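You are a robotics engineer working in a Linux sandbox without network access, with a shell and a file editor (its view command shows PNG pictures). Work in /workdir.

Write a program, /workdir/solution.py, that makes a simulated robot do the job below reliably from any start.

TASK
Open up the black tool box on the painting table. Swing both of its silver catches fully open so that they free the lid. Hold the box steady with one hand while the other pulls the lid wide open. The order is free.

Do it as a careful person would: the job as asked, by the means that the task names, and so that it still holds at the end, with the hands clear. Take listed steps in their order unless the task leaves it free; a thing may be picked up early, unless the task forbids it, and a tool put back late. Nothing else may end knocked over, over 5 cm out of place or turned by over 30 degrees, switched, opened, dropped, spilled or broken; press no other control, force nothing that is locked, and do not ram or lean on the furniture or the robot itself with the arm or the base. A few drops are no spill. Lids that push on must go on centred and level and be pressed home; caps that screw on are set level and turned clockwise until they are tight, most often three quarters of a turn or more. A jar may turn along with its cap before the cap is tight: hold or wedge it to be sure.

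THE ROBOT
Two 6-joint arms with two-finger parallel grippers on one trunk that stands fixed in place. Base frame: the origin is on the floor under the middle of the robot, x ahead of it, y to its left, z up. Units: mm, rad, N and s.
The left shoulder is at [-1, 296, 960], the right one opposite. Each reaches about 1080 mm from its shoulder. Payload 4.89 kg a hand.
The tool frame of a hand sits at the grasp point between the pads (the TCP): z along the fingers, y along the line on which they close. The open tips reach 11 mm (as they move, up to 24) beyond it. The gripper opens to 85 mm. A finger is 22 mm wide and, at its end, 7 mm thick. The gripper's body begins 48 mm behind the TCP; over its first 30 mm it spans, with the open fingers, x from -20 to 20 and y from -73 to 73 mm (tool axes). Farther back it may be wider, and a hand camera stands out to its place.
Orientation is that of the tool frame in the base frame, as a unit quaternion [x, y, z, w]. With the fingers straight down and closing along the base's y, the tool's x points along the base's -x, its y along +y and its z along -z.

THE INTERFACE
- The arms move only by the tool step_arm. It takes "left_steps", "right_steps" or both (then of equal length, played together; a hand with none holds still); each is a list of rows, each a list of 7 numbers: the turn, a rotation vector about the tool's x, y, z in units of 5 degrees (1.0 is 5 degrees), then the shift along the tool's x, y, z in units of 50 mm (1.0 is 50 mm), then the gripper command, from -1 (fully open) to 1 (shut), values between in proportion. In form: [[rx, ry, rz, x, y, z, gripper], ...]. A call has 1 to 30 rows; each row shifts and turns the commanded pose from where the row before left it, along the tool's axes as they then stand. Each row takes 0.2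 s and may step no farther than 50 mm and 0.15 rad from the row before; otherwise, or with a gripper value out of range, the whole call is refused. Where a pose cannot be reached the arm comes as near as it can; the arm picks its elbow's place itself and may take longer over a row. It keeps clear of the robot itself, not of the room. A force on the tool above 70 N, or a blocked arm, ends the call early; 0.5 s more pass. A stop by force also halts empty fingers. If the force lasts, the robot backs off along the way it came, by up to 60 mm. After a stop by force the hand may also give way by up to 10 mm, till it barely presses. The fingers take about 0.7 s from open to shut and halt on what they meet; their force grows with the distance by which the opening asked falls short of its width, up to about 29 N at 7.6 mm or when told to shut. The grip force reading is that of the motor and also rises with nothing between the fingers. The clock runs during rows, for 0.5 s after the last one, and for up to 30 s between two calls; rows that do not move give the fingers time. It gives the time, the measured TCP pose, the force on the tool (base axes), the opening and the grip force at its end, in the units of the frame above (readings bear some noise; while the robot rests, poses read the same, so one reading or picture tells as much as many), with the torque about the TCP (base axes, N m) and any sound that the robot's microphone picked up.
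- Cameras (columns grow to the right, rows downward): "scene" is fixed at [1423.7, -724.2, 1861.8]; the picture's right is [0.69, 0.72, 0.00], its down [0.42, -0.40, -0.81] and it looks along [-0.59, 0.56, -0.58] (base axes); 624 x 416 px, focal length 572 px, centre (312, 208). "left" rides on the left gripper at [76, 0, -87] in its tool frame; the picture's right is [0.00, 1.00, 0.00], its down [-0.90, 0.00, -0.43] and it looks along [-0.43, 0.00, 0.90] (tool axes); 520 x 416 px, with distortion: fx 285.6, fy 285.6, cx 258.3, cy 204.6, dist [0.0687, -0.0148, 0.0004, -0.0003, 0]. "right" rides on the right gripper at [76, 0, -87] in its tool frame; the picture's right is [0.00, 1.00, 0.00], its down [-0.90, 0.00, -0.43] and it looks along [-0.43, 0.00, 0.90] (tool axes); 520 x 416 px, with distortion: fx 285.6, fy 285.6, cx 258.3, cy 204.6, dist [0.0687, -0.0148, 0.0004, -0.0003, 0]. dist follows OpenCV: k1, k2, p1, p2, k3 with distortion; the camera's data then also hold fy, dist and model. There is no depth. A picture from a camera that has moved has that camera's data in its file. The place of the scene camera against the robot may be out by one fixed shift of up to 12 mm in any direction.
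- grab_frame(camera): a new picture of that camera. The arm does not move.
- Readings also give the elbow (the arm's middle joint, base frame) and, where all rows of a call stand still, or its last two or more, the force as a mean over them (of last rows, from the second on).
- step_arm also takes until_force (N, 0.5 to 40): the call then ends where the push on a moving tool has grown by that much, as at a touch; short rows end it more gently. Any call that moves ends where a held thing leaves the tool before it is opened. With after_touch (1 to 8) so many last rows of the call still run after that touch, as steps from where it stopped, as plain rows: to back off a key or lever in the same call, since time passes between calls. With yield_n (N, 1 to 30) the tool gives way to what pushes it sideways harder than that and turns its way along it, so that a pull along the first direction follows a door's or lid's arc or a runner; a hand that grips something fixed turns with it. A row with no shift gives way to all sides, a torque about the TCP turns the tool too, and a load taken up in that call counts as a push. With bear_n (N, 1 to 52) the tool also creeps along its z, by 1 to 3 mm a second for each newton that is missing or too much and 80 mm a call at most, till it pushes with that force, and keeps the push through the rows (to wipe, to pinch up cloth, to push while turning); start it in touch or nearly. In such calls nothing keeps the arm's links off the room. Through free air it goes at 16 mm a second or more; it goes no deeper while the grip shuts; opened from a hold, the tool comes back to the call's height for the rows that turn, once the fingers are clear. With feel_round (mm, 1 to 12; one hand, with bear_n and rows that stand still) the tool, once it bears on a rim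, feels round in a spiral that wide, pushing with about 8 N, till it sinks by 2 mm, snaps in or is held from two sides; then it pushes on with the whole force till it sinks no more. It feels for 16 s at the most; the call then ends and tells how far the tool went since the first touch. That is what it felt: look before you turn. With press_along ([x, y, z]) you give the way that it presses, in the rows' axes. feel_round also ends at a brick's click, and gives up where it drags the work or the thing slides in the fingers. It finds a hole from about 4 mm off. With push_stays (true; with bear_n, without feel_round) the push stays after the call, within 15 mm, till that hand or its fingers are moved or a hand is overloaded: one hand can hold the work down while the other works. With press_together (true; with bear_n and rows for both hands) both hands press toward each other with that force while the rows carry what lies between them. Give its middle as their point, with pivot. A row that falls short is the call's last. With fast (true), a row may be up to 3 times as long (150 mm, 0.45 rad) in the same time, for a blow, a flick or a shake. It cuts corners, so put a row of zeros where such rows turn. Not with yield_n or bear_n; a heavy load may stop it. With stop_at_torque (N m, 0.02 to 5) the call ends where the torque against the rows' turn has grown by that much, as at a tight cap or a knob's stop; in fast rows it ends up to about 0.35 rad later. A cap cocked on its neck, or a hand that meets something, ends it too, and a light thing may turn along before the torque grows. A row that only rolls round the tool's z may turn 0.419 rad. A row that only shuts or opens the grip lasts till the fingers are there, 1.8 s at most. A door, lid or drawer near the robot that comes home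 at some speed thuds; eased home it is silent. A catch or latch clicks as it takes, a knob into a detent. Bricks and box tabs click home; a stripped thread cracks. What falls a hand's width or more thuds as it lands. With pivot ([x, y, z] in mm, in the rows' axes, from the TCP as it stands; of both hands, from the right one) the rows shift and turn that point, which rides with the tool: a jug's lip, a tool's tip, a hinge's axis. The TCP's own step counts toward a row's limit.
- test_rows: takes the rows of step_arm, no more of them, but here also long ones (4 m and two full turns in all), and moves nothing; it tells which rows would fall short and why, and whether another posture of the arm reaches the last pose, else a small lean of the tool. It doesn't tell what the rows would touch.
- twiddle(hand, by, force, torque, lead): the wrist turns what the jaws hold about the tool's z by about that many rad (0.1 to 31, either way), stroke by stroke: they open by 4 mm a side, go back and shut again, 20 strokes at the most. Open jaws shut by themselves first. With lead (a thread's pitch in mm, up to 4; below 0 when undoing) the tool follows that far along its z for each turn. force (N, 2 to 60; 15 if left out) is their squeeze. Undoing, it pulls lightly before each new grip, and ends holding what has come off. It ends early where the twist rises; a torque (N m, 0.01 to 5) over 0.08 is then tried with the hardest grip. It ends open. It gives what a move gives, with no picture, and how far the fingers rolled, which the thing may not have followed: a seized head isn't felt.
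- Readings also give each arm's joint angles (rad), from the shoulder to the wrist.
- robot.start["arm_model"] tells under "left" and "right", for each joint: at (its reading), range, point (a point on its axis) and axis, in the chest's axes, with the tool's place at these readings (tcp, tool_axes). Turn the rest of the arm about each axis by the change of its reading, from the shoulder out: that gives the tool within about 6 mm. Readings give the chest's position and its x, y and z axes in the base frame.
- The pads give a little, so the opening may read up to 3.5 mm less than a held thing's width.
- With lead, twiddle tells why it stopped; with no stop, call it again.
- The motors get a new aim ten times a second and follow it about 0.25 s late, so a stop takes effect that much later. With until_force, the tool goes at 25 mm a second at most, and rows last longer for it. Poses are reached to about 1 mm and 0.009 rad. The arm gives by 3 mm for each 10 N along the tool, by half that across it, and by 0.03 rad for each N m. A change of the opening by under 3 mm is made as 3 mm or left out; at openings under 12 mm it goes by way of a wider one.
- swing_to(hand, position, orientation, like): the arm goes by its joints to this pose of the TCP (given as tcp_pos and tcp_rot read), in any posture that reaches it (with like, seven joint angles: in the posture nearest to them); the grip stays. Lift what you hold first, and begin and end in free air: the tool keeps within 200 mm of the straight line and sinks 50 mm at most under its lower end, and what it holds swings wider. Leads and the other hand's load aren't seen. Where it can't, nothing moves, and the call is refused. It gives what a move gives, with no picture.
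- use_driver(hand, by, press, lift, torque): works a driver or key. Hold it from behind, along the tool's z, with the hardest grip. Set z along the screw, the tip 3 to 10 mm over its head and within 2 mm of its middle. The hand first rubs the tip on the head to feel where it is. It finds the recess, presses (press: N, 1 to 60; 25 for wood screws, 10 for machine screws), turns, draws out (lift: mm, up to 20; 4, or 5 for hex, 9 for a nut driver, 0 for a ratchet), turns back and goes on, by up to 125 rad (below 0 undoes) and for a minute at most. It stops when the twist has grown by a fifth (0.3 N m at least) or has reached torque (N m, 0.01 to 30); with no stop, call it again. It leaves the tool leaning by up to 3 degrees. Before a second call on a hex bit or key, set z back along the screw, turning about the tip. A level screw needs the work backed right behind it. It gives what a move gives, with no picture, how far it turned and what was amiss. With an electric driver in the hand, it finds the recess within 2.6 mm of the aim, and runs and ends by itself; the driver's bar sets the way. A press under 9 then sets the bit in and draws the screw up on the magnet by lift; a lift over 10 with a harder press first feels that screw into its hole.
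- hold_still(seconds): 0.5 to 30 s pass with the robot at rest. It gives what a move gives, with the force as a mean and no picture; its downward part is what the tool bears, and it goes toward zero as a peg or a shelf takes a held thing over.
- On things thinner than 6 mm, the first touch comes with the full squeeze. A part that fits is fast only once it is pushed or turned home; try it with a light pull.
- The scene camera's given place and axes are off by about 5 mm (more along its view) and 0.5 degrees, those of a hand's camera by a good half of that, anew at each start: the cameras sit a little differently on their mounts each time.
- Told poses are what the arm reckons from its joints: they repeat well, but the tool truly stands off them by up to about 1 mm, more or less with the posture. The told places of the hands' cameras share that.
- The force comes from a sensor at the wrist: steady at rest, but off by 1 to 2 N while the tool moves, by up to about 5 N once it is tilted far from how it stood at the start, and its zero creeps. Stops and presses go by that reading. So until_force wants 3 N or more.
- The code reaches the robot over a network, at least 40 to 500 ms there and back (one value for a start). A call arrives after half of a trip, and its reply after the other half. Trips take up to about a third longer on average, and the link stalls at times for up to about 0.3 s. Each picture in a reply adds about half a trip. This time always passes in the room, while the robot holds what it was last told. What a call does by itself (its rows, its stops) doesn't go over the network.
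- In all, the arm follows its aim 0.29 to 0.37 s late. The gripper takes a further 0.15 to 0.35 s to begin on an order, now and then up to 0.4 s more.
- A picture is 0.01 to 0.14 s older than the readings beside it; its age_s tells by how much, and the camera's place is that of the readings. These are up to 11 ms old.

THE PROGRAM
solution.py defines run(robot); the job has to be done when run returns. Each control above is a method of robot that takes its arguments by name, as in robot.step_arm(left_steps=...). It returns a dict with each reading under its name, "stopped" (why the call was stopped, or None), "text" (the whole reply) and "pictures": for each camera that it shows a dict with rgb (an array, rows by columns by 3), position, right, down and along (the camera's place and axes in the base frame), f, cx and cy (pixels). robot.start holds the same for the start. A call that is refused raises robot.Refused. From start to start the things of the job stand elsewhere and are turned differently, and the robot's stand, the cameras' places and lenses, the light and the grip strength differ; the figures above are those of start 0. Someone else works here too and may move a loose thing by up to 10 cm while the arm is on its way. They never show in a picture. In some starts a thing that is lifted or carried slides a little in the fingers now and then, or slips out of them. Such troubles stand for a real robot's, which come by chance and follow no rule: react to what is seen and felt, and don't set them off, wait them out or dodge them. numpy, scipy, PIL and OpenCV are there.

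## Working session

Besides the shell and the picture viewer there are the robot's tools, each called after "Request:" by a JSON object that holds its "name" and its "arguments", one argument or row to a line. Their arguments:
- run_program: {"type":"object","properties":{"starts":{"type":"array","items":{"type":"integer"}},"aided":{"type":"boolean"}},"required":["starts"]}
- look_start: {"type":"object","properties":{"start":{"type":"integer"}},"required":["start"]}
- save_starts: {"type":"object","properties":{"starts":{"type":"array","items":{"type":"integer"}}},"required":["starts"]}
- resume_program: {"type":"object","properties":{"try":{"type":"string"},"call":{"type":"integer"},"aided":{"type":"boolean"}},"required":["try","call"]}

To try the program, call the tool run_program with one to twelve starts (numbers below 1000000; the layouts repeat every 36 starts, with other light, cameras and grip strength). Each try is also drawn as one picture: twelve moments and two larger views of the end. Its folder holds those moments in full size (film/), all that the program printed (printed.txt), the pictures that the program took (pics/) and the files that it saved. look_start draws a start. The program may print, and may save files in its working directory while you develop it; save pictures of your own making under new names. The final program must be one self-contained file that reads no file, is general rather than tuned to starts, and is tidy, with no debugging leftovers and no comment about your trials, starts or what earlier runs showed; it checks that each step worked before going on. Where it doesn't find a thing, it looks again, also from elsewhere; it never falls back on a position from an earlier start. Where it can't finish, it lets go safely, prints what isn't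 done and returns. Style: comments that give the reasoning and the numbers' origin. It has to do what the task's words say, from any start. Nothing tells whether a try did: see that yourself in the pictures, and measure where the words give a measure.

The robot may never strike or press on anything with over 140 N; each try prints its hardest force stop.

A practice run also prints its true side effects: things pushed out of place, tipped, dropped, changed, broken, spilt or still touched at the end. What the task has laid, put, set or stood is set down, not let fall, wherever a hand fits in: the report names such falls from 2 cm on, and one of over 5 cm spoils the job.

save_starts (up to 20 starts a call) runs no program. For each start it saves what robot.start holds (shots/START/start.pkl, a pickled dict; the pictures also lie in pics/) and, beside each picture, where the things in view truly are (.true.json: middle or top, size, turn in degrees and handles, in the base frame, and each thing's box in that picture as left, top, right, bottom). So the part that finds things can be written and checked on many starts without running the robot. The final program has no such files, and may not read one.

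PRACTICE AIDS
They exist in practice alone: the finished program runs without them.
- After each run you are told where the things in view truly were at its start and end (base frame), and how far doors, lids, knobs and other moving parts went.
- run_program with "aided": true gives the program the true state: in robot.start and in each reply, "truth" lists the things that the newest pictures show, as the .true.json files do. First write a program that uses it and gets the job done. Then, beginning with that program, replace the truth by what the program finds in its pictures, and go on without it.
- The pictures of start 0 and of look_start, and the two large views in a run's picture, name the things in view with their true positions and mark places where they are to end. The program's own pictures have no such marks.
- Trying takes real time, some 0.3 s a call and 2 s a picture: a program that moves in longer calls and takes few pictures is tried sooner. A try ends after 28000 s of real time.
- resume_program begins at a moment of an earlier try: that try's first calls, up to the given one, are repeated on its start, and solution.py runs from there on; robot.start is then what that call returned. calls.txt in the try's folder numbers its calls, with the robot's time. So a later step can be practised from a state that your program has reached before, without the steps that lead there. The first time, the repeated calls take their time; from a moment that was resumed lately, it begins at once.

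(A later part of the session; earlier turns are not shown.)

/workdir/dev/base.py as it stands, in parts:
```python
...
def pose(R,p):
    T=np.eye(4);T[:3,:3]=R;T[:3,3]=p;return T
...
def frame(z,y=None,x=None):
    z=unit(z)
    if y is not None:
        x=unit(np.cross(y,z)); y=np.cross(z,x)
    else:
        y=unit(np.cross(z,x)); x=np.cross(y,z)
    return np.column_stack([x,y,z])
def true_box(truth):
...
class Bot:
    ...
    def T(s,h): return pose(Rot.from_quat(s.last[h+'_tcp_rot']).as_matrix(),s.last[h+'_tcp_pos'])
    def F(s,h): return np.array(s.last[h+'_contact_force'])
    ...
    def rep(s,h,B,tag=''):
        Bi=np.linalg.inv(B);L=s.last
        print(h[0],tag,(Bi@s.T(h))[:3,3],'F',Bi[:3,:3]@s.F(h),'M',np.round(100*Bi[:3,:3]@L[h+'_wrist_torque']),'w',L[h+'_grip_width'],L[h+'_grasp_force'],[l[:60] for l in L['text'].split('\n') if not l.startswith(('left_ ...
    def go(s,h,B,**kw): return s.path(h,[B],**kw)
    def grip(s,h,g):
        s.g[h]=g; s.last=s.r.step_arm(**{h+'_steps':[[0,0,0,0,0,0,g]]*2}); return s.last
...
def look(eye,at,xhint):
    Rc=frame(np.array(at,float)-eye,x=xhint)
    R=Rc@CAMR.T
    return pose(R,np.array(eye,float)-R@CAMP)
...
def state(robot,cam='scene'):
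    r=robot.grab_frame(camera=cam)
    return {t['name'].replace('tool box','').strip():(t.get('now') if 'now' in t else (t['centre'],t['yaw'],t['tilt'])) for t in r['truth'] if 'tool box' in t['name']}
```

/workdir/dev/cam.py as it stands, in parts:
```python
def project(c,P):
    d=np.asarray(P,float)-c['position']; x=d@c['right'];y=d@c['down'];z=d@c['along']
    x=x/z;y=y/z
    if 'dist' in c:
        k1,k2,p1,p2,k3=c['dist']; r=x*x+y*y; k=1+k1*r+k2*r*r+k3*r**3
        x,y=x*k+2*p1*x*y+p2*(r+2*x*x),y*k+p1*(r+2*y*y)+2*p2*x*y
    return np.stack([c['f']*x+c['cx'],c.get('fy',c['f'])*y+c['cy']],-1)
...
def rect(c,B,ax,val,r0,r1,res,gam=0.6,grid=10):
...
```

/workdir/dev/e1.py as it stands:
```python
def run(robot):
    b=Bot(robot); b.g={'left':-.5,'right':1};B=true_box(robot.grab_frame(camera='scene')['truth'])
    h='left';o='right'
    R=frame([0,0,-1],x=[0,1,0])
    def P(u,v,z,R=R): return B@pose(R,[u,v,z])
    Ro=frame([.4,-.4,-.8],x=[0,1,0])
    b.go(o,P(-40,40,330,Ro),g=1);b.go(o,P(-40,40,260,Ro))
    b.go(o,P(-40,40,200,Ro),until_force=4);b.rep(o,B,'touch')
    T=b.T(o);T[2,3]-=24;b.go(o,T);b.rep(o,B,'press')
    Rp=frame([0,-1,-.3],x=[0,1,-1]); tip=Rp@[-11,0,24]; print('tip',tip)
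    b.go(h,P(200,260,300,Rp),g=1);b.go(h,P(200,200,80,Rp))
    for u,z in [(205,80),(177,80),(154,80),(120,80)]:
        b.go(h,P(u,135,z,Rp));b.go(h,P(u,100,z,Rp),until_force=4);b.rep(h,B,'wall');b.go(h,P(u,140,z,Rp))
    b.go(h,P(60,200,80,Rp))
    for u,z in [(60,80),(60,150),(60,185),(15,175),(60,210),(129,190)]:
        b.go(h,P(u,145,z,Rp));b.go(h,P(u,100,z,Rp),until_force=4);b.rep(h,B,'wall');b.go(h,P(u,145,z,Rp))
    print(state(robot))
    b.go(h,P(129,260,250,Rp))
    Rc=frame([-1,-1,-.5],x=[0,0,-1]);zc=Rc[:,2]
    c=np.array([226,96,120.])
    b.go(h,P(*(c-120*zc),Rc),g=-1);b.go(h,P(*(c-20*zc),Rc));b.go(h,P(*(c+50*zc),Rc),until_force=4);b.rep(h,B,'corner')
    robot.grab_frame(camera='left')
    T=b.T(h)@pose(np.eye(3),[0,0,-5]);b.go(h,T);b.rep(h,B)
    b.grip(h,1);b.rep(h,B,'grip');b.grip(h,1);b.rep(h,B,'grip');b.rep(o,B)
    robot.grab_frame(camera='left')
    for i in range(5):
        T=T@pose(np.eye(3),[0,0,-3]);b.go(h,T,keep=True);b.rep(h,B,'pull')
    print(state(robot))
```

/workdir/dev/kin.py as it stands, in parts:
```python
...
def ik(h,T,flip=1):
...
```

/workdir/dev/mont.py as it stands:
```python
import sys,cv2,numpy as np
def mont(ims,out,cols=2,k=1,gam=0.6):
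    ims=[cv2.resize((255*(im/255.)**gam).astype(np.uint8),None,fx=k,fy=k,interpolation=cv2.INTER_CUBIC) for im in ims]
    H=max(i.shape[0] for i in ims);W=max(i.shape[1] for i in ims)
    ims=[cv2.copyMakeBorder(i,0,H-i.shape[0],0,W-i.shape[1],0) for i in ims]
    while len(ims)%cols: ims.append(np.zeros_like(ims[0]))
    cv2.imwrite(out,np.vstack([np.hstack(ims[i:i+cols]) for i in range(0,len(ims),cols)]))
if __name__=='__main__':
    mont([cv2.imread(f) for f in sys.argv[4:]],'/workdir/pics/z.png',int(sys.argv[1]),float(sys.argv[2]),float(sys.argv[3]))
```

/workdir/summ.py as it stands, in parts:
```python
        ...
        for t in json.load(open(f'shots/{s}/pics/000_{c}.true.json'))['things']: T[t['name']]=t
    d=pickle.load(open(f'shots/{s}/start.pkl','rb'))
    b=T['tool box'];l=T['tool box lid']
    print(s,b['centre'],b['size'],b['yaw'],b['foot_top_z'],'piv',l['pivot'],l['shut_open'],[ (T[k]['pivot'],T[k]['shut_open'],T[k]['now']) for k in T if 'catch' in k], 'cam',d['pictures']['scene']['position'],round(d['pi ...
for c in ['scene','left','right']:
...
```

Request:
{"name": "resume_program", "arguments": {
  "try": "runs/008_start29",
  "call": 47,
  "aided": true
}}

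```text
start 29: the program ran to its end; ended at 143 s after 54 calls; force stops 0; side effects: none; picture: runs/011_start29/film.png
truly, at the start (base frame, mm): left tool box catch middle [716.0, 81.0, 1046.0], turned to 0.0 degrees (shut 0.0, open 70.0); right tool box catch middle [670.0, -173.0, 1046.0], turned to 0.0 degrees (shut 0.0, open 70.0); tool box middle [804.0, -66.0, 961.0], turned -100.0 degrees; tool box lid middle [801.0, -66.0, 1086.0], turned to -0.0 degrees (shut 0.0, open 105.0)
truly, at the end (base frame, mm): left tool box catch middle [711.0, 57.0, 1014.0], turned to 70.0 degrees (shut 0.0, open 70.0); right tool box catch middle [657.0, -195.0, 1014.0], turned to 70.0 degrees (shut 0.0, open 70.0); tool box middle [824.0, -98.0, 962.0], turned -102.0 degrees; tool box lid middle [821.0, -98.0, 1086.0], turned to -0.0 degrees (shut 0.0, open 105.0)
truly, parts that move: left tool box catch turns from 0 (shut) to 70 (open) degrees: 0 at the start, 0 to 70 on the way, 70 at the end; right tool box catch turns from 0 (shut) to 70 (open) degrees: 0 at the start, 0 to 70 on the way, 70 at the end; tool box lid turns from 0 (shut) to 105 (open) degrees: -0 at the start, -0 to -0 on the way, -0 at the end
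.3] F [-0.6 -1.   1.9] M [ 9. -0.  5.] w 0.0 30.6 ['stopped in row 1 (right hand): the force on the tool changed']
r press [-40.8  41.1 243.9] F [-0.3 -3.6 40. ] M [  4. -38.   2.] w 0.0 29.9 
tip [  0.  -26.1   3.6]
l wall [205.3 126.3  79.4] F [ 1.1  2.9 -0.7] M [-15.   6. -10.] w 0.0 32.2 ['stopped in row 1 (left hand): the force on the tool changed ']
l wall [177.7 123.4  79.9] F [ 0.4  2.7 -0.8] M [-14.   2.  -1.] w 0.0 32.4 ['stopped in row 1 (left hand): the force on the tool changed ']
l wall [153.8 119.1  81. ] F [ 0.6  3.5 -1. ] M [-20.   3.  -1.] w 0.0 32.3 ['stopped in row 1 (left hand): the force on the tool changed ']
l wall [120.  116.4  79.4] F [ 1.2  2.6 -0.9] M [-16.   5. -10.] w 0.0 32.4 ['stopped in row 1 (left hand): the force on the tool changed ']
l wall [ 60.1 112.2  80.4] F [ 1.3  2.6 -0.7] M [-11.   7. -12.] w 0.0 31.8 ['stopped in row 1 (left hand): the force on the tool changed ']
l wall [ 60.4 110.7 148.9] F [ 0.6  3.1 -1. ] M [-17.   3.  -1.] w 0.0 32.4 ['stopped in row 1 (left hand): the force on the tool changed ']
l wall [ 60.4 101.3 185.4] F [ 1.   3.8 -1. ] M [-22.   6.  -9.] w 0.0 32.2 ['stopped in row 2 (left hand): the force on the tool changed ']
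l wall [ 14.7 110.1 174.6] F [ 0.7  2.6 -0.8] M [-13.   4.  -5.] w 0.0 32.7 ['stopped in row 2 (left hand): the force on the tool changed ']
l wall [ 59.9  99.4 210.3] F [ 0.9  3.3 -1.5] M [-24.   6.  -6.] w 0.0 32.9 
l wall [128.9  99.8 189.4] F [ 1.2  3.  -0.6] M [-13.   7. -11.] w 0.0 32.2 
{'left  catch': 70.0, 'right  catch': 70.0, '': ([827.0, -74.0, 962.0], -104.0, 0), 'lid': -0.0}
l corner [207.8  78.4 111.6] F [ 0.6  3.6 -0.5] M [-20.  14.  32.] w 85.2 0.0 ['stopped in row 2 (left hand): the force on the tool changed ']
l  [211.4  82.1 113. ] F [0.3 2.8 0.2] M [-8.  6. 27.] w 85.2 0.1 
l grip [212.3  82.1 113.5] F [2.5 6.5 1. ] M [-15.   5.  42.] w 0.0 32.4 
l grip [212.3  82.1 113.5] F [2.5 6.4 0.9] M [-16.   7.  41.] w 0.0 32.3 
r  [-41.1  40.1 245.6] F [ 0.2 -0.7  1. ] M [14. 11.  2.] w 0.0 31.0 
l pull [214.   84.  114.6] F [0.  3.9 0.2] M [-13.   5.  39.] w 0.0 32.4 
l pull [215.9  85.8 115.2] F [-0.2  3.3 -0.1] M [-16.   7.  36.] w 0.0 32.5 
l pull [217.8  88.1 116.4] F [-0.2  3.7 -0.5] M [-20.  10.  39.] w 0.0 32.1 
l pull [219.8  89.7 117.5] F [-0.2  3.4 -0.2] M [-15.   7.  37.] w 0.0 32.2 
l pull [221.8  91.9 118.5] F [0.1 3.4 0. ] M [-14.   8.  35.] w 0.0 32.0 
{'left  catch': 70.0, 'right  catch': 70.0, '': ([824.0, -98.0, 962.0], -102.0, 0), 'lid': -0.0}
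```

```bash
cd /workdir; python3 - <<'E'
s=open('/workdir/dev/e1.py').read()
s=s.replace("T=b.T(o);T[2,3]-=24;b.go(o,T);b.rep(o,B,'press')","b.last=robot.step_arm(right_steps=[[0,0,0,0,0,0,1]]*10,bear_n=40,push_stays=True,press_along=[float(x) for x in -b.T(o)[2,:3]]);b.rep(o,B,'press');print(b.last['text'].split('chest axes')[1])")
s=s.replace("b.rep(h,B,'wall');b.go(h,P(u,140,z,Rp))","b.rep(h,B,'wall');b.go(h,P(u,140,z,Rp));b.rep(o,B)")
s=s.replace("P(-40,40,","P(40,50,")
open('/workdir/dev/e1.py','w').write(s)
E
cat dev/base.py dev/kin.py dev/e1.py > solution.py
```

```text
(no output)
```

Request:
{"name": "resume_program", "arguments": {
  "try": "runs/008_start29",
  "call": 47,
  "aided": true
}}

```text
start 29: the program ran to its end; ended at 140 s after 54 calls; force stops 0; side effects: toolbox is still touched; toolbox lid is still touched; picture: runs/012_start29/film.png
truly, at the start (base frame, mm): left tool box catch middle [716.0, 81.0, 1046.0], turned to 0.0 degrees (shut 0.0, open 70.0); right tool box catch middle [670.0, -173.0, 1046.0], turned to 0.0 degrees (shut 0.0, open 70.0); tool box middle [804.0, -66.0, 961.0], turned -100.0 degrees; tool box lid middle [801.0, -66.0, 1086.0], turned to -0.0 degrees (shut 0.0, open 105.0)
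truly, at the end (base frame, mm): left tool box catch middle [688.0, 87.0, 1014.0], turned to 70.0 degrees (shut 0.0, open 70.0); right tool box catch middle [638.0, -166.0, 1014.0], turned to 70.0 degrees (shut 0.0, open 70.0); tool box middle [804.0, -68.0, 962.0], turned -101.0 degrees; tool box lid middle [800.0, -67.0, 1086.0], turned to -0.0 degrees (shut 0.0, open 105.0)
truly, parts that move: left tool box catch turns from 0 (shut) to 70 (open) degrees: 0 at the start, 0 to 70 on the way, 70 at the end; right tool box catch turns from 0 (shut) to 70 (open) degrees: 0 at the start, 0 to 70 on the way, 70 at the end; tool box lid turns from 0 (shut) to 105 (open) degrees: -0 at the start, -0 to -0 on the way, -0 at the end
l [177.1 125.   79.1] F [ 1.1  3.3 -1.2] M [-21.   6.  -9.] w 0.0 32.8 ['stopped in row 1 (left hand): the force on the tool changed ']
r  [ 38.8  50.1 243.9] F [-0.6 -5.8 38.5] M [  3. -28.   1.] w 0.0 30.7 
l wall [153.5 124.2  79.8] F [ 1.   3.5 -2. ] M [-33.   5.  -6.] w 0.0 32.1 ['stopped in row 1 (left hand): the force on the tool changed ']
r  [ 38.6  49.5 243.7] F [-0.7 -6.7 37.9] M [ -5. -31.  -3.] w 0.0 30.6 
l wall [120.6 123.9  79.5] F [ 1.3  5.  -1.6] M [-11.   6.  -9.] w 0.0 32.4 ['stopped in row 1 (left hand): the force on the tool changed ']
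r  [ 38.5  49.4 243.7] F [ 0.2 -7.4 37.8] M [-11. -33.  -6.] w 0.0 30.1 
l wall [ 59.7 124.2  79.2] F [ 1.3  5.1 -1.9] M [-15.   6.  -5.] w 0.0 32.6 ['stopped in row 1 (left hand): the force on the tool changed ']
l wall [ 59.3 126.6 149.6] F [ 0.9  4.2 -0.8] M [-17.   3.  -5.] w 0.0 33.0 ['stopped in row 2 (left hand): the force on the tool changed ']
l wall [ 59.6 124.5 185.1] F [ 1.2  4.6 -1.1] M [-19.   7.  -7.] w 0.0 29.5 ['stopped in row 1 (left hand): the force on the tool changed ']
l wall [ 14.5 132.4 174.9] F [1.6 5.  0.4] M [-15.   5.  -9.] w 0.0 29.9 ['stopped in row 1 (left hand): the force on the tool changed ']
l wall [ 59.4 121.5 210. ] F [ 1.1  5.2 -1.3] M [-33.   5.  -1.] w 0.0 29.6 ['stopped in row 1 (left hand): the force on the tool changed ']
l wall [129.1 129.6 189.3] F [ 1.3  4.3 -0.1] M [-20.   5.  -6.] w 0.0 31.5 ['stopped in row 2 (left hand): the force on the tool changed ']
{'left  catch': 70.0, 'right  catch': 70.0, '': ([803.0, -67.0, 962.0], -101.0, 0), 'lid': -0.0}
l corner [207.1  76.6 110.2] F [ 1.1  5.9 -1.4] M [-19.   6.  34.] w 85.2 0.3 ['stopped in row 2 (left hand): the force on the tool changed ']
l  [211.   79.8 112.3] F [0.3 3.6 0.7] M [-8.  1. 35.] w 85.2 0.0 
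l grip [214.2  83.3 112.2] F [10.  16.3  0.7] M [-20.  -4.  34.] w 73.7 38.7 
l grip [214.2  83.3 112.2] F [ 9.9 16.5  0.9] M [-20.  -8.  31.] w 73.7 38.4 
r  [ 38.2  49.  243.7] F [-1.1 -8.2 39.1] M [-16. -31.  -8.] w 0.0 30.0 
l pull [215.2  84.  112.5] F [ 7.7 12.3  0.1] M [-18.   6.  29.] w 72.0 32.3 
l pull [217.1  86.1 112.7] F [ 8.6 12.2 -0.4] M [-19.   8.  28.] w 67.9 30.6 
l pull [219.5  88.2 113.7] F [ 7.8 13.  -0.7] M [-13.   3.  39.] w 63.1 35.6 
l pull [222.1  90.8 114.1] F [ 9.9 15.9 -4.1] M [-8. 14. 37.] w 58.1 37.3 
l pull [223.8  92.5 114.9] F [ 8.2 14.4 -7.7] M [-16.   2.  25.] w 54.7 35.0 
{'left  catch': 70.0, 'right  catch': 70.0, '': ([804.0, -68.0, 962.0], -101.0, 0), 'lid': -0.0}
```

```bash
cd /workdir; cat > dev/e1.py <<'E'
def run(robot):
    b=Bot(robot); b.g={'left':-.5,'right':1};B=true_box(robot.grab_frame(camera='scene')['truth'])
    h='left';o='right'
    R=frame([0,0,-1],x=[0,1,0])
    def P(u,v,z,R=R): return B@pose(R,[u,v,z])
    Ro=frame([.6,-.3,-.8],x=[0,1,0])
    b.go(o,P(-150,40,330,Ro),g=1);b.go(o,P(-150,40,260,Ro))
    b.go(o,P(-150,40,200,Ro),until_force=4);b.rep(o,B,'touch')
    b.last=robot.step_arm(right_steps=[[0,0,0,0,0,0,1]]*10,bear_n=40,push_stays=True,press_along=[float(x) for x in -b.T(o)[2,:3]]);b.rep(o,B,'press')
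    R=frame([0,0,-1],x=[0,1,0])
    b.go(h,P(40,60,330),g=1)
    for u,v in [(40,0),(40,15),(40,19),(40,50),(40,90),(40,100),(40,104),(70,0),(85,0),(95,0),(105,0),(160,0),(225,0)]:
        b.go(h,P(u,v,280));b.go(h,P(u,v,230 if v<100 else 215),until_force=3,step=4);b.rep(h,B,(u,v));T=b.T(h);T[2,3]=880+280;b.go(h,T)
    print(state(robot))
E
cat dev/base.py dev/kin.py dev/e1.py > solution.py
cat > dev/t.py <<'E'
for f in ['base','kin','cam']: exec(open(f'dev/{f}.py').read())
from mont import mont
ims=[]
for s in [0,3,4,7,9,10,19,22,25,26,31,34]:
    d=pickle.load(open(f'shots/{s}/start.pkl','rb'));B=true_box(json.load(open(f'shots/{s}/pics/000_scene.true.json'))['things'])
    im=rect(d['pictures']['scene'],np.eye(4),2,880,(300,1500),(-900,900),.33,1,100)
    c=tf(B,[[-230,-100,0],[230,-100,0],[230,100,0],[-230,100,0]]);cv2.polylines(im,[np.int32(np.c_[c[:,0]-300,900-c[:,1]]*.33)],True,(255,0,255),1)
    cv2.putText(im,str(s),(330,50),0,1,(0,0,255),2);ims.append(im)
mont(ims,'pics/z.png',4,1,1)
E
python3 dev/t.py
```

```text
(no output)
```

Request:
{"name": "resume_program", "arguments": {
  "try": "runs/008_start29",
  "call": 47,
  "aided": true
}}

```text
start 29: the program ran to its end; ended at 135 s after 46 calls; force stops 0; side effects: toolbox lid is still touched; picture: runs/013_start29/film.png
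truly, at the start (base frame, mm): left tool box catch middle [716.0, 81.0, 1046.0], turned to 0.0 degrees (shut 0.0, open 70.0); right tool box catch middle [670.0, -173.0, 1046.0], turned to 0.0 degrees (shut 0.0, open 70.0); tool box middle [804.0, -66.0, 961.0], turned -100.0 degrees; tool box lid middle [801.0, -66.0, 1086.0], turned to -0.0 degrees (shut 0.0, open 105.0)
truly, at the end (base frame, mm): left tool box catch middle [683.0, 87.0, 1014.0], turned to 70.0 degrees (shut 0.0, open 70.0); right tool box catch middle [636.0, -167.0, 1014.0], turned to 70.0 degrees (shut 0.0, open 70.0); tool box middle [801.0, -66.0, 962.0], turned -100.0 degrees; tool box lid middle [797.0, -65.0, 1086.0], turned to -0.0 degrees (shut 0.0, open 105.0)
truly, parts that move: left tool box catch turns from 0 (shut) to 70 (open) degrees: 0 at the start, 0 to 70 on the way, 70 at the end; right tool box catch turns from 0 (shut) to 70 (open) degrees: 0 at the start, 0 to 70 on the way, 70 at the end; tool box lid turns from 0 (shut) to 105 (open) degrees: -0 at the start, -0 to -0 on the way, -0 at the end
r touch [-150.1   40.5  243. ] F [ 0.1 -1.   3.6] M [ 9. 12. -1.] w 0.0 29.8 ['stopped in row 1 (right hand): the force on the tool changed']
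r press [-150.8   41.3  241.6] F [ 1.3 -4.4 39.7] M [ 10. -35.  -8.] w 0.0 29.9 
l (40, 0) [ 48.4  62.  309.1] F [0.1 0.6 0.8] M [-6.  1.  1.] w 0.0 32.0 ['left hand out of reach, approached as far as the arm can: ro']
l (40, 15) [ 46.1  47.9 272.9] F [-0.5  0.5  0.2] M [-5. -7.  1.] w 0.0 32.7 ['left hand out of reach, approached as far as the arm can: ro']
l (40, 19) [ 45.8  47.  271.6] F [-0.   1.1 -0.3] M [-14.  -1.   2.] w 0.0 32.0 ['left hand out of reach, approached as far as the arm can: ro']
l (40, 50) [ 41.9  49.7 243.8] F [-0.2 -0.2  0.7] M [1. 1. 0.] w 0.0 31.7 ['stopped in row 11 (left hand): the force on the tool changed']
l (40, 90) [ 40.1  91.  243.4] F [-0.2  0.6  0.9] M [-2. -1.  2.] w 0.0 29.6 ['stopped in row 12 (left hand): the force on the tool changed']
l (40, 100) [ 40.2  99.3 243.5] F [-0.1 -0.5  0.9] M [4. 2. 1.] w 0.0 30.6 ['stopped in row 12 (left hand): the force on the tool changed']
l (40, 104) [ 40.3 104.2 243.3] F [-0.7  0.4  2.1] M [-11.  -4.  -1.] w 0.0 30.6 ['stopped in row 12 (left hand): the force on the tool changed']
l (70, 0) [ 51.5  67.5 272.5] F [-0.2  0.6 -0.6] M [-8. -1.  1.] w 0.0 32.3 ['left hand out of reach, approached as far as the arm can: ro']
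l (85, 0) [ 59.6  59.2 268.5] F [-0.4  0.8 -0.5] M [-12.  -4.   0.] w 0.0 32.2 ['left hand out of reach, approached as far as the arm can: ro']
l (95, 0) [ 67.1  51.2 264.9] F [-0.8  0.1  0.1] M [  0. -12.   2.] w 0.0 32.3 ['left hand out of reach, approached as far as the arm can: ro']
l (105, 0) [ 77.6  42.5 261.6] F [-0.5  0.6 -0.4] M [-8. -9.  2.] w 0.0 32.0 ['left hand out of reach, approached as far as the arm can: ro']
l (160, 0) [129.   19.4 243.8] F [-0.2  0.3  0.1] M [-2. -2.  0.] w 0.0 32.5 ['left hand out of reach, approached as far as the arm can: ro', 'stopped in row 15 (left hand): the force on the tool changed']
l (225, 0) [185.6   9.2 244. ] F [0.4 0.6 0.4] M [-0.  7.  1.] w 0.0 32.1 ['stopped in row 11 (left hand): the force on the tool changed']
{'left  catch': 70.0, '': ([801.0, -66.0, 962.0], -100.0, 0), 'lid': -0.0}
```

View /workdir/pics/z.png

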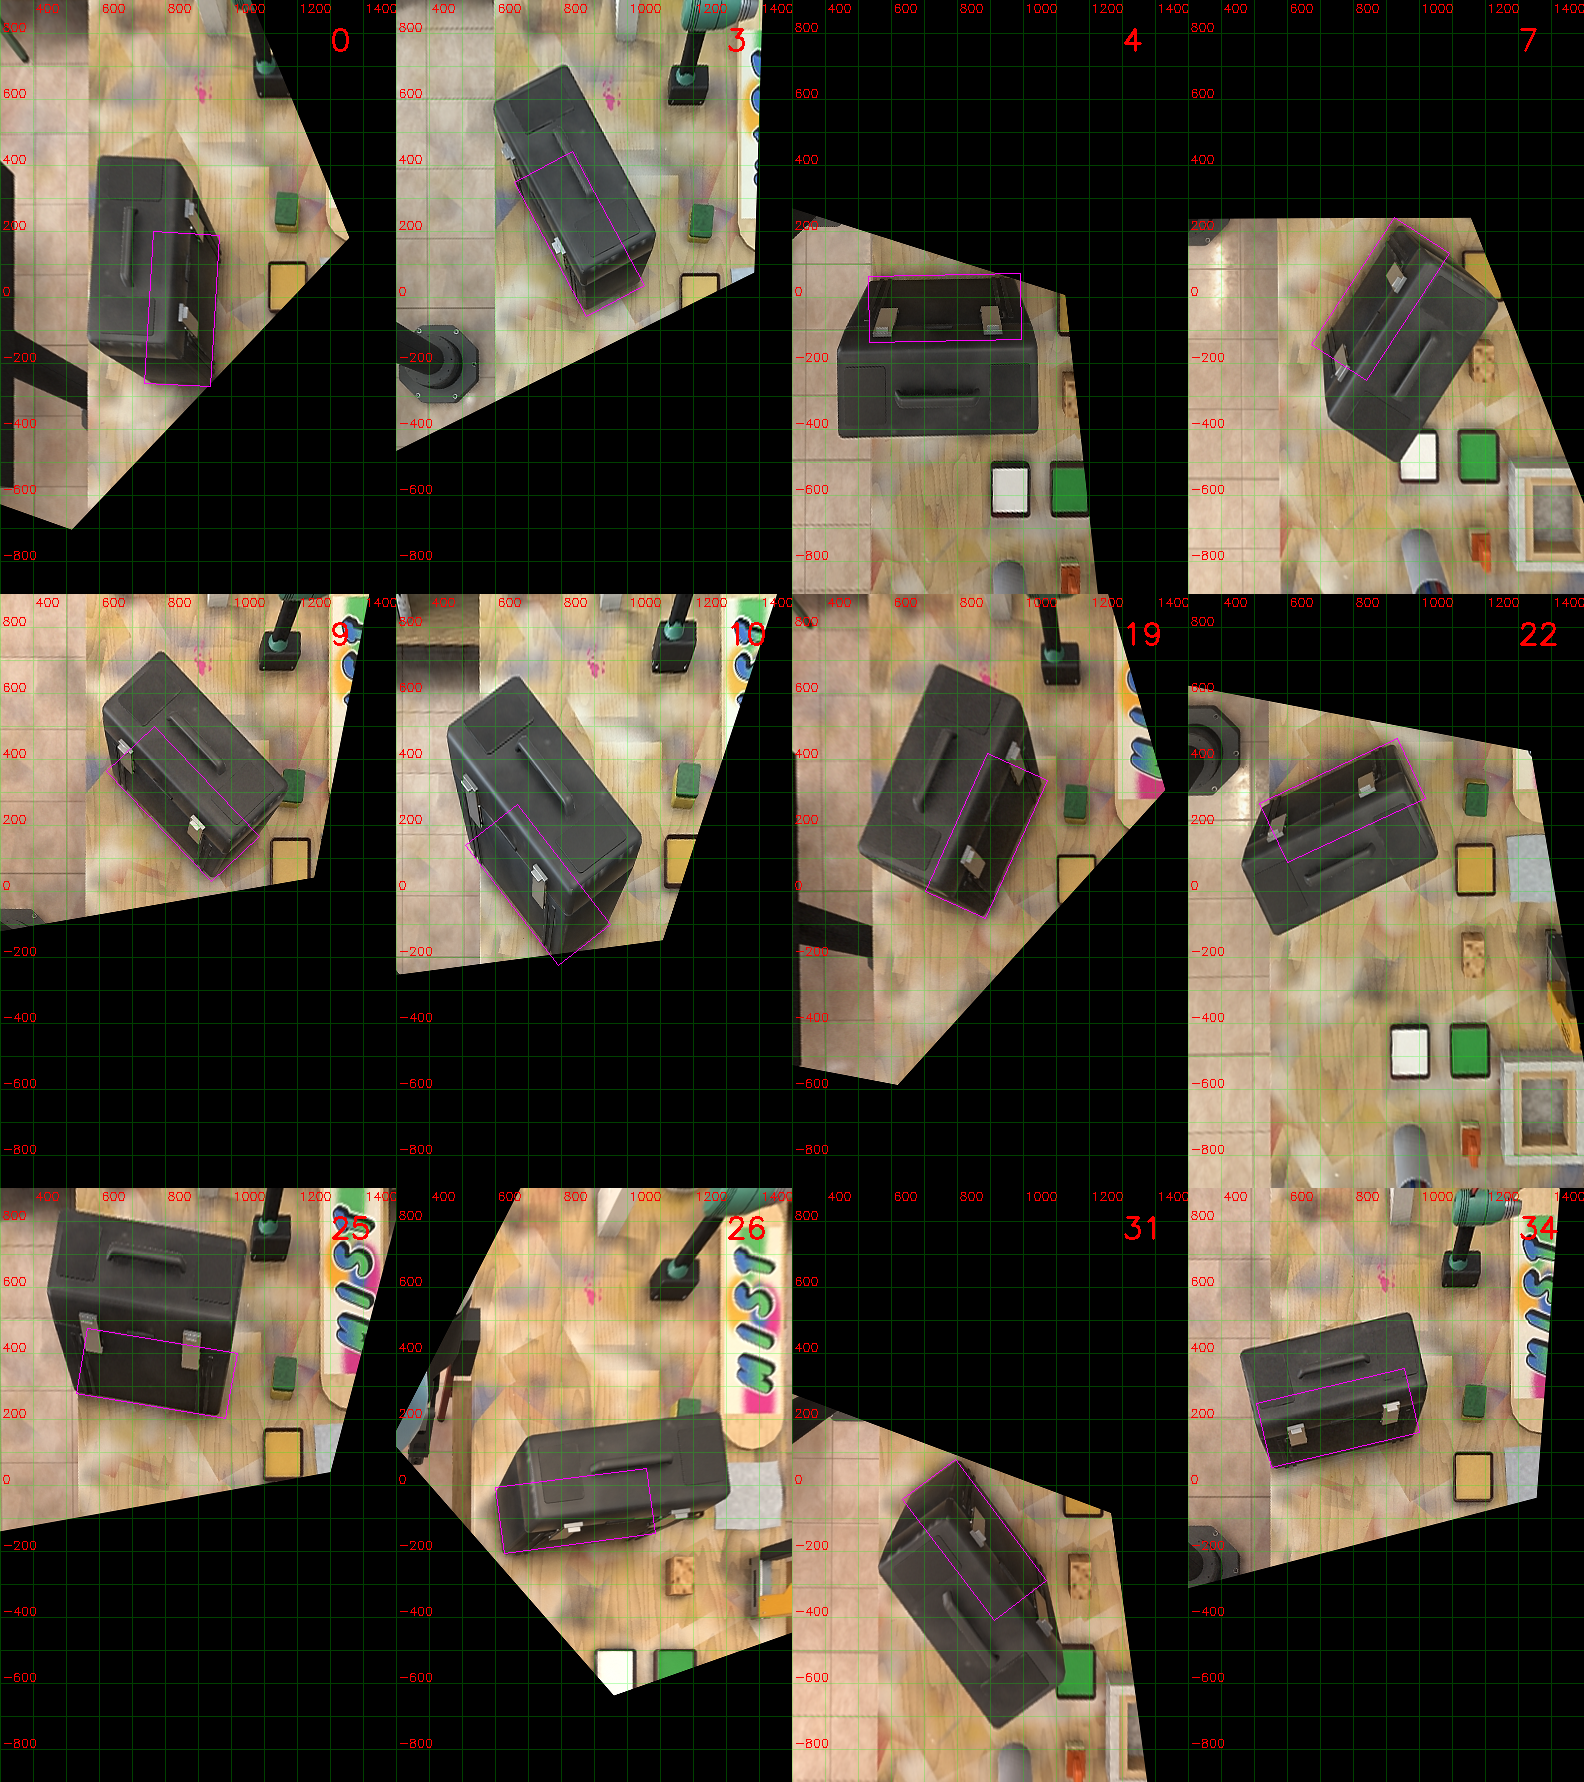

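```bash
cd /workdir; cat > dev/e1.py <<'E'
def run(robot):
    b=Bot(robot); B=true_box(robot.start['truth'])
    h='left'
    R=frame([0,0,-1],x=[1,0,0])
    def P(u,v,z,R=R): return B@pose(R,[u,v,z])
    print(ik(h,P(0,0,330)))
    b.go(h,P(0,0,330),g=1)
    def short(t): print(t,(np.linalg.inv(B)@b.T(h))[:3,3],b.F(h),b.last[h+'_grip_width'],bool(b.last['stopped']))
    for u,v in [(0,0),(60,0),(80,0),(90,0),(100,0),(110,0),(0,12),(0,15),(0,-15)]:
        b.go(h,P(u,v,285));b.go(h,P(u,v,240),until_force=3,step=3);short((u,v));T=b.T(h);T[2,3]=880+285;b.go(h,T)
    b.go(h,P(0,0,285),g=0)
    for z in [270,266,263,260,257,254,250,246]:
        b.go(h,P(0,0,z));b.grip(h,1);short(z);b.grip(h,0)
    # tip reach against opening
    for g in [-1,-.65,0,.5]:
        b.go(h,P(0,0,290),g=g);b.go(h,P(0,-50,290));b.go(h,P(0,-50,255));b.go(h,P(0,-50,220),until_force=3,step=3);short(g);b.go(h,P(0,-50,290))
    print(state(robot))
E
cat dev/base.py dev/kin.py dev/e1.py > solution.py
```

```text
(no output)
```

Request:
{"name": "run_program", "arguments": {
  "starts": [12],
  "aided": true
}}

```text
start 12: the program ran to its end; ended at 124 s after 74 calls; force stops 0; side effects: none; picture: runs/014_start12/film.png
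truly, at the start (base frame, mm): left tool box catch middle [833.0, 110.0, 1046.0], turned to 0.0 degrees (shut 0.0, open 70.0); right tool box catch middle [826.0, 368.0, 1046.0], turned to 0.0 degrees (shut 0.0, open 70.0); tool box middle [717.0, 236.0, 961.0], turned 92.0 degrees; tool box lid middle [720.0, 236.0, 1086.0], turned to -0.0 degrees (shut 0.0, open 105.0)
truly, at the end (base frame, mm): left tool box catch middle [833.0, 110.0, 1046.0], turned to 0.0 degrees (shut 0.0, open 70.0); right tool box catch middle [826.0, 368.0, 1046.0], turned to 0.0 degrees (shut 0.0, open 70.0); tool box middle [717.0, 236.0, 962.0], turned 92.0 degrees; tool box lid middle [720.0, 236.0, 1086.0], turned to -0.0 degrees (shut 0.0, open 105.0)
truly, parts that move: left tool box catch turns from 0 (shut) to 70 (open) degrees: 0 at the start, 0 to 0 on the way, 0 at the end; right tool box catch turns from 0 (shut) to 70 (open) degrees: 0 at the start, 0 to 0 on the way, 0 at the end; tool box lid turns from 0 (shut) to 105 (open) degrees: -0 at the start, -0 to -0 on the way, -0 at the end
[0.1 0.5 0.8 1.3 1.6 1.7]
(0, 0) [  0.3  -0.4 262.1] [-0.2 -0.1  1. ] 0.0 True
(60, 0) [ 59.7   0.  262.3] [-0.6  0.1  1.5] 0.0 True
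(80, 0) [ 80.2   0.5 262.5] [-1.4 -0.1  1. ] 0.0 True
(90, 0) [ 90.3  -0.3 260.9] [-0.3 -0.2  0.7] 0.0 True
(100, 0) [100.9  -0.3 251.9] [-1.  -2.1  0.8] 0.0 True
(110, 0) [110.4  -0.1 243.3] [-0.2  0.   0.7] 0.0 True
(0, 12) [ -0.5  12.  261.1] [0.3 0.  1.7] 0.0 True
(0, 15) [  0.2  15.5 258.8] [-0.3 -0.5  0.6] 0.0 True
(0, -15) [ -0.1 -15.2 258.6] [-1.2 -0.6  1. ] 0.0 True
270 [ -0.6   0.1 270.3] [-0.3  0.   0.2] 0.0 False
266 [  0.4  -0.4 265.6] [-0.9 -0.5  0.7] 0.0 False
263 [ -0.1  -0.2 263. ] [-0.3  0.   0.1] 0.0 False
260 [ -0.3  -0.3 262. ] [-0.3  0.2  2.9] 0.0 False
257 [  0.5   0.2 257.1] [-2.8  0.4  0.8] 21.6 False
254 [ -0.2  -0.1 254.1] [ 1.7 -0.2  0.4] 22.1 False
250 [ -0.   -0.1 249.9] [-0.4 -0.5  1.4] 22.1 False
246 [ -0.1   0.  245.6] [-1.1  0.8  1. ] 22.1 False
-1 [ -0.2 -49.8 249. ] [-0.9  0.   2.4] 84.7 True
-0.65 [  0.8 -50.8 251.4] [-1.6 -0.6  1.3] 70.8 True
0 [ -0.2 -50.  241.4] [-0.8 -0.3  1.6] 42.7 True
0.5 [ -0.6 -49.8 243.4] [-0.6  0.2  1.2] 20.9 True
{'left  catch': 0.0, 'right  catch': 0.0, '': ([717.0, 236.0, 962.0], 92.0, 0), 'lid': -0.0}
```

```bash
mkdir -p /workdir/src; cd /workdir; cat > src/a_model.py <<'E'
# --------------------------------------------------------------------------------------
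# Frames. Lengths are in mm, forces in N, and angles in degrees except for joint angles.
# --------------------------------------------------------------------------------------
HANDS = ("left", "right")
OTHER = {"left": "right", "right": "left"}
X, Y, Z = np.eye(3)


def unit(v):
    v = np.asarray(v, float)
    return v / np.linalg.norm(v, axis=-1, keepdims=True)


def dot(a, b):
    return np.sum(a * b, axis=-1)


def spin(axis, degrees):
    return Rotation.from_rotvec(unit(axis) * np.radians(degrees)).as_matrix()


def pose(axes=np.eye(3), place=(0, 0, 0)):
    T = np.eye(4)
    T[:3, :3], T[:3, 3] = axes, place
    return T


def shifted(T, by):
    return pose(place=by) @ T


def carry(T, points):
    return np.asarray(points, float) @ T[:3, :3].T + T[:3, 3]


def axes_from(z, x):
    """Tool axes with the fingers along z and the camera's side as near to x as can be."""
    z = unit(z)
    y = unit(np.cross(z, x))
    return np.column_stack([np.cross(y, z), y, z])


# --------------------------------------------------------------------------------------
# The tool box, in its own frame: origin on the table under its middle, x along its length,
# y toward the catches, z up. The sizes were measured with the fingertips and hand cameras.
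# --------------------------------------------------------------------------------------
TABLE_Z = 880.0
HALF_LENGTH, HALF_WIDTH, RIM_Z, LID_TOP_Z = 230.0, 100.0, 163.5, 219.5
WALL = 4.0
HINGE = np.array([0.0, -106.0, 164.0])
LID_OPEN = 105.0
HANDLE_Z, HANDLE_RADIUS = 227.0, 11.0
CATCH_X = (-129.0, 129.0)
CATCH_PIVOT = np.array([0.0, 104.5, 128.0])
CATCH_OPEN = 70.0


def hinged(point, degrees):
    R = spin(X, degrees)
    return pose(R, point - R @ point)


def lid_at(degrees):
    return hinged(HINGE, degrees)


def catch_at(x, degrees):
    return shifted(hinged(CATCH_PIVOT, -degrees), x * X)


def box_frame(x, y, heading, z=TABLE_Z):
    return pose(spin(Z, heading), (x, y, z))


def gap_to_block(points, low, high):
    """Signed distance from points to an upright block."""
    out = np.abs(points - np.add(low, high) / 2) - np.subtract(high, low) / 2
    return np.linalg.norm(np.maximum(out, 0), axis=-1) + np.minimum(out.max(axis=-1), 0)


def gap_to_body(points):
    return gap_to_block(points, (-HALF_LENGTH, -HALF_WIDTH, 0), (HALF_LENGTH, HALF_WIDTH, RIM_Z))


def gap_to_lid(points, degrees):
    """Rows of points, each against the lid at its own angle."""
    a = np.radians(np.reshape(degrees, (-1, 1)))
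    y, z = points[..., 1] - HINGE[1], points[..., 2] - HINGE[2]
    y, z = y * np.cos(a) + z * np.sin(a) + HINGE[1], z * np.cos(a) - y * np.sin(a) + HINGE[2]
    # The lid's walls lean inward by 5 mm over its height.
    lean = np.clip((z - RIM_Z) / (LID_TOP_Z - RIM_Z), 0, 1) * 5
    p = np.stack([np.abs(points[..., 0]) + lean, np.abs(y) + lean, z], axis=-1)
    shell = gap_to_block(p, (-HALF_LENGTH, -HALF_WIDTH, RIM_Z), (HALF_LENGTH, HALF_WIDTH, LID_TOP_Z))
    bar = np.stack([np.maximum(p[..., 0] - 90, 0), y, z - HANDLE_Z], axis=-1)
    return np.minimum(shell, np.linalg.norm(bar, axis=-1) - HANDLE_RADIUS)


def gap_to_catch(points, x, degrees):
    return gap_to_block(carry(np.linalg.inv(catch_at(x, degrees)), points),
                        (-24, 103, 124), (24, 125, 195))


def gap_to_room(points, box):
    """Distance to the table, what lies on it, and the robot's own stand.

    Near the box there are only flat things (dishes and sponges, under 40 mm). The drill, the
    bottle and the like (up to 270 mm) stand on the far part of the table, over 280 mm from the box.
    """
    local = carry(np.linalg.inv(box), points)
    height = local[..., 2]
    away = np.hypot(np.maximum(np.abs(local[..., 0]) - HALF_LENGTH, 0),
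                    np.maximum(np.abs(local[..., 1]) - HALF_WIDTH, 0))
    tall = np.maximum(height - 270, np.maximum(280 - away, 850 - points[..., 0]))
    post = np.hypot(points[..., 0], points[..., 1]) - 40
    return np.minimum(height - 40, np.minimum(tall, post))


# --------------------------------------------------------------------------------------
# The arms. Link lengths and joint ranges are those of robot.start["arm_model"]; the left
# arm is the mirror image of the right one. All of these take stacks of poses or postures.
# --------------------------------------------------------------------------------------
ARM_BASE = np.array([60.0, -420.0, 960.0])
UPPER_ARM, FOREARM, WRIST_SIDE, WRIST_DROP, WRIST_TO_TCP = 425.0, 392.0, 134.0, 100.0, 242.0
MIRROR = {"right": np.array([1.0, 1.0, 1.0]), "left": np.array([1.0, -1.0, 1.0])}
# The joint ranges, narrowed so that neither the elbow nor the wrist is ever stretched straight.
JOINT_LOW = np.array([-1.6, -1.0, 0.22, -1.05, 0.3, -2.95])
JOINT_HIGH = np.array([1.6, 1.8, 2.7, 4.6, 2.84, 2.95])


def arm_plane(heading):
    flat = np.zeros_like(heading)
    return (np.stack([np.cos(heading), np.sin(heading), flat], axis=-1),
            np.stack([-np.sin(heading), np.cos(heading), flat], axis=-1))


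def skeleton(hand, q):
    """The tool's poses, and balls (centres, radii) that fill the arm's links."""
    q = np.atleast_2d(q)
    out, side = arm_plane(q[:, 0])
    sin, cos = lambda a: np.sin(a)[:, None], lambda a: np.cos(a)[:, None]
    elbow = ARM_BASE + UPPER_ARM * (sin(q[:, 1]) * out + cos(q[:, 1]) * Z)
    wrist1 = elbow + FOREARM * (sin(q[:, 1] + q[:, 2]) * out + cos(q[:, 1] + q[:, 2]) * Z)
    wrist2 = wrist1 + WRIST_SIDE * side
    tilt = q[:, 1] + q[:, 2] - q[:, 3]
    link = cos(tilt) * out - sin(tilt) * Z
    wrist3 = wrist2 + WRIST_DROP * link
    z = (-sin(tilt) * out - cos(tilt) * Z) * sin(q[:, 4]) + side * cos(q[:, 4])
    x = -link * cos(q[:, 5]) - np.cross(z, link) * sin(q[:, 5])
    links = ((ARM_BASE + 138 * side, elbow + 138 * side, 56, 7),
             (elbow - 10 * side, elbow + 150 * side, 62, 3),
             (elbow + 7 * side, wrist1 + 7 * side, 45, 9),
             (wrist1 - 15 * side, wrist2, 44, 4),
             (wrist2 - 20 * link, wrist3, 44, 4),
             (wrist3 - 20 * z, wrist3 + 100 * z, 43, 4))
    centres = np.stack([a + (b - a) * s for a, b, _, n in links for s in np.linspace(0, 1, n)], axis=1)
    radii = np.concatenate([[r] * n for _, _, r, n in links])
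    m = MIRROR[hand]
    T = np.tile(np.eye(4), (len(q), 1, 1))
    T[:, :3, 0], T[:, :3, 1], T[:, :3, 2] = x * m, np.cross(z * m, x * m), z * m
    T[:, :3, 3] = (wrist3 + WRIST_TO_TCP * z) * m
    return T, centres * m, radii


def postures(hand, T):
    """Joint angles (elbow up, wrist as at the start) and the slack to the nearest joint limit."""
    T = np.reshape(T, (-1, 4, 4))
    x, z, place = (T[:, :3, i] * MIRROR[hand] for i in (0, 2, 3))
    wrist3 = place - WRIST_TO_TCP * z - ARM_BASE
    radius = np.maximum(np.hypot(wrist3[:, 0], wrist3[:, 1]), WRIST_SIDE)
    heading = np.arctan2(wrist3[:, 1], wrist3[:, 0]) - np.arcsin(WRIST_SIDE / radius)
    out, side = arm_plane(heading)
    tilt = np.arctan2(-dot(z, out), -z[:, 2])
    link = np.cos(tilt)[:, None] * out - np.sin(tilt)[:, None] * Z
    wrist1 = wrist3 - WRIST_DROP * link
    ahead, up = dot(wrist1, out), wrist1[:, 2]
    bend = np.arccos(np.clip((ahead ** 2 + up ** 2 - UPPER_ARM ** 2 - FOREARM ** 2)
                             / (2 * UPPER_ARM * FOREARM), -1, 1))
    lift = np.arctan2(ahead, up) - np.arctan2(FOREARM * np.sin(bend), UPPER_ARM + FOREARM * np.cos(bend))
    q = np.stack([heading, lift, bend, (lift + bend - tilt + 1.35) % (2 * np.pi) - 1.35,
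                  np.arccos(np.clip(dot(z, side), -1, 1)),
                  np.arctan2(-dot(x, np.cross(z, link)), -dot(x, link))], axis=-1)
    return q, np.minimum(q - JOINT_LOW, JOINT_HIGH - q).min(axis=-1)


def tip_reach(opening):
    """How far the tips stand beyond the TCP: they ride on 57.5 mm links, from 11 mm when open."""
    return np.sqrt(57.5 ** 2 - (opening / 2 - 5.5) ** 2) - 33


@functools.lru_cache(maxsize=None)
def hand_balls(opening):
    """Balls (x, y, z, radius) that fill the gripper and its camera. The pads come first."""
    pad, tip = opening / 2, tip_reach(opening)
    knuckle = (55 + 7 * opening / 85, -63 - 24 * opening / 85)
    quarter = ((8, pad + 4, tip - 3, 3.5), (7, pad + 4.5, tip - 14, 4.5), (6.5, pad + 5.5, tip - 27, 5.5),
               (13, pad + 8, tip - 44, 7), (7, pad + 26, tip - 51, 7), (7, pad + 16, tip - 42, 7),
               (13, pad / 2 + 10, tip / 2 - 61, 8), (5, *knuckle, 10),
               (6, (pad + 26 + knuckle[0]) / 2, (tip - 51 + knuckle[1]) / 2, 8))
    balls = [(sx * x, sy * y, z, r) for x, y, z, r in quarter for sx in (1, -1) for sy in (1, -1)]
    balls += [(0, 18, -70, 22), (0, -18, -70, 22), (0, 0, -112, 40), (84, 0, -100, 32), (52, 0, -125, 22)]
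    return np.array(balls)


PAD_BALLS = 12


def arm_balls(hand, q, opening):
    """Centres and radii of the balls of gripper and arm, for each posture."""
    T, centres, radii = skeleton(hand, q)
    grip = np.array([hand_balls(round(float(w))) for w in np.broadcast_to(opening, len(T))])
    placed = np.einsum("nij,nkj->nki", T[:, :3, :3], grip[..., :3]) + T[:, None, :3, 3]
    return np.concatenate([placed, centres], axis=1), np.concatenate([grip[0, :, 3], radii])


def gap_between(a, b):
    """The least distance between two sets of balls, over all their postures."""
    (ca, ra), (cb, rb) = a, b
    return float((cdist(ca.reshape(-1, 3), cb.reshape(-1, 3))
                  - np.tile(ra, len(ca))[:, None] - np.tile(rb, len(cb))).min())
E
cat > src/0_head.py <<'E'
"""Open the black tool box: both catches, then the lid, with the other hand holding the box."""
import functools
import itertools
from dataclasses import dataclass, field

import cv2
import numpy as np
from scipy.spatial.distance import cdist
from scipy.spatial.transform import Rotation

E
cat > dev/util.py <<'E'
import pickle,json,sys,time,glob
import numpy as np,cv2
np.set_printoptions(precision=1,suppress=True,linewidth=170)
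def load(*parts):
    g=sys._getframe(1).f_globals
    for p in parts: exec(compile(open(f'/workdir/src/{p}.py').read(),p,'exec'),g)
def true_xyh(truth):
    T={t['name']:t for t in truth}
    b=T['tool box']; l=T['tool box lid']; a=np.radians(b['yaw']-90)
    c=np.array(b['centre'][:2],float)
    if 'right tool box catch' in T and 'left tool box catch' in T:
        r,le=np.array(T['right tool box catch']['pivot']),np.array(T['left tool box catch']['pivot']);d=r-le;e=(r+le)/2-l['pivot']
        a=np.angle(complex(d[0],d[1])*-1j+complex(e[0],e[1]));v=np.array([np.cos(a),np.sin(a)])
        c=(c+(r+le)[:2]-209*v+np.array(l['pivot'][:2])+106*v)/4
    return c[0],c[1],np.degrees(a)-90
def layout(s): return true_xyh(json.load(open(f'/workdir/shots/{s}/pics/000_scene.true.json'))['things'])
def start(s): return pickle.load(open(f'/workdir/shots/{s}/start.pkl','rb'))
E
cat > dev/t.py <<'E'
from util import *
from mont import mont
load('0_head','a_model');exec(open('dev/cam.py').read())
ims=[]
def draw(c,qs,ws):
    k=3;im=cv2.resize((255*(c['rgb'][...,::-1]/255.)**.55).astype(np.uint8),None,fx=k,fy=k,interpolation=cv2.INTER_CUBIC)
    for h in qs:
        C,r=arm_balls(h,qs[h],ws);C=C[0];uv=project(c,C);d=(C-c['position'])@c['along']
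        for p,rr,dd in zip(uv,r,d):
            if dd>50: cv2.circle(im,(int(p[0]*k),int(p[1]*k)),int(k*rr*c['f']/dd),(0,255,0),1)
    return im
d=start(23);ims.append(draw(d['pictures']['scene'],{h:np.delete(d[h+'_joint angles'],2) for h in HANDS},85)[:850,:900])
B,P=pickle.load(open('runs/005_start4/pics.pkl','rb'))
exec(open('dev/base.py').read().split('CAMP=')[1].join(['CAMP=','']).split('def turn_about')[0]);frame=lambda z,x:axes_from(z,x)
for i,(eye,at) in [(7,([-400,115,190],[-129,110,190]))]:
    q,_=postures('left',B@look(np.array(eye,float),at,[0,1,0]));ims.append(draw(P[i],{'left':q},85)[300:1150,970:])
mont(ims,'pics/z.png',2,1,1)
E
python3 dev/t.py
```

```text
(no output)
```

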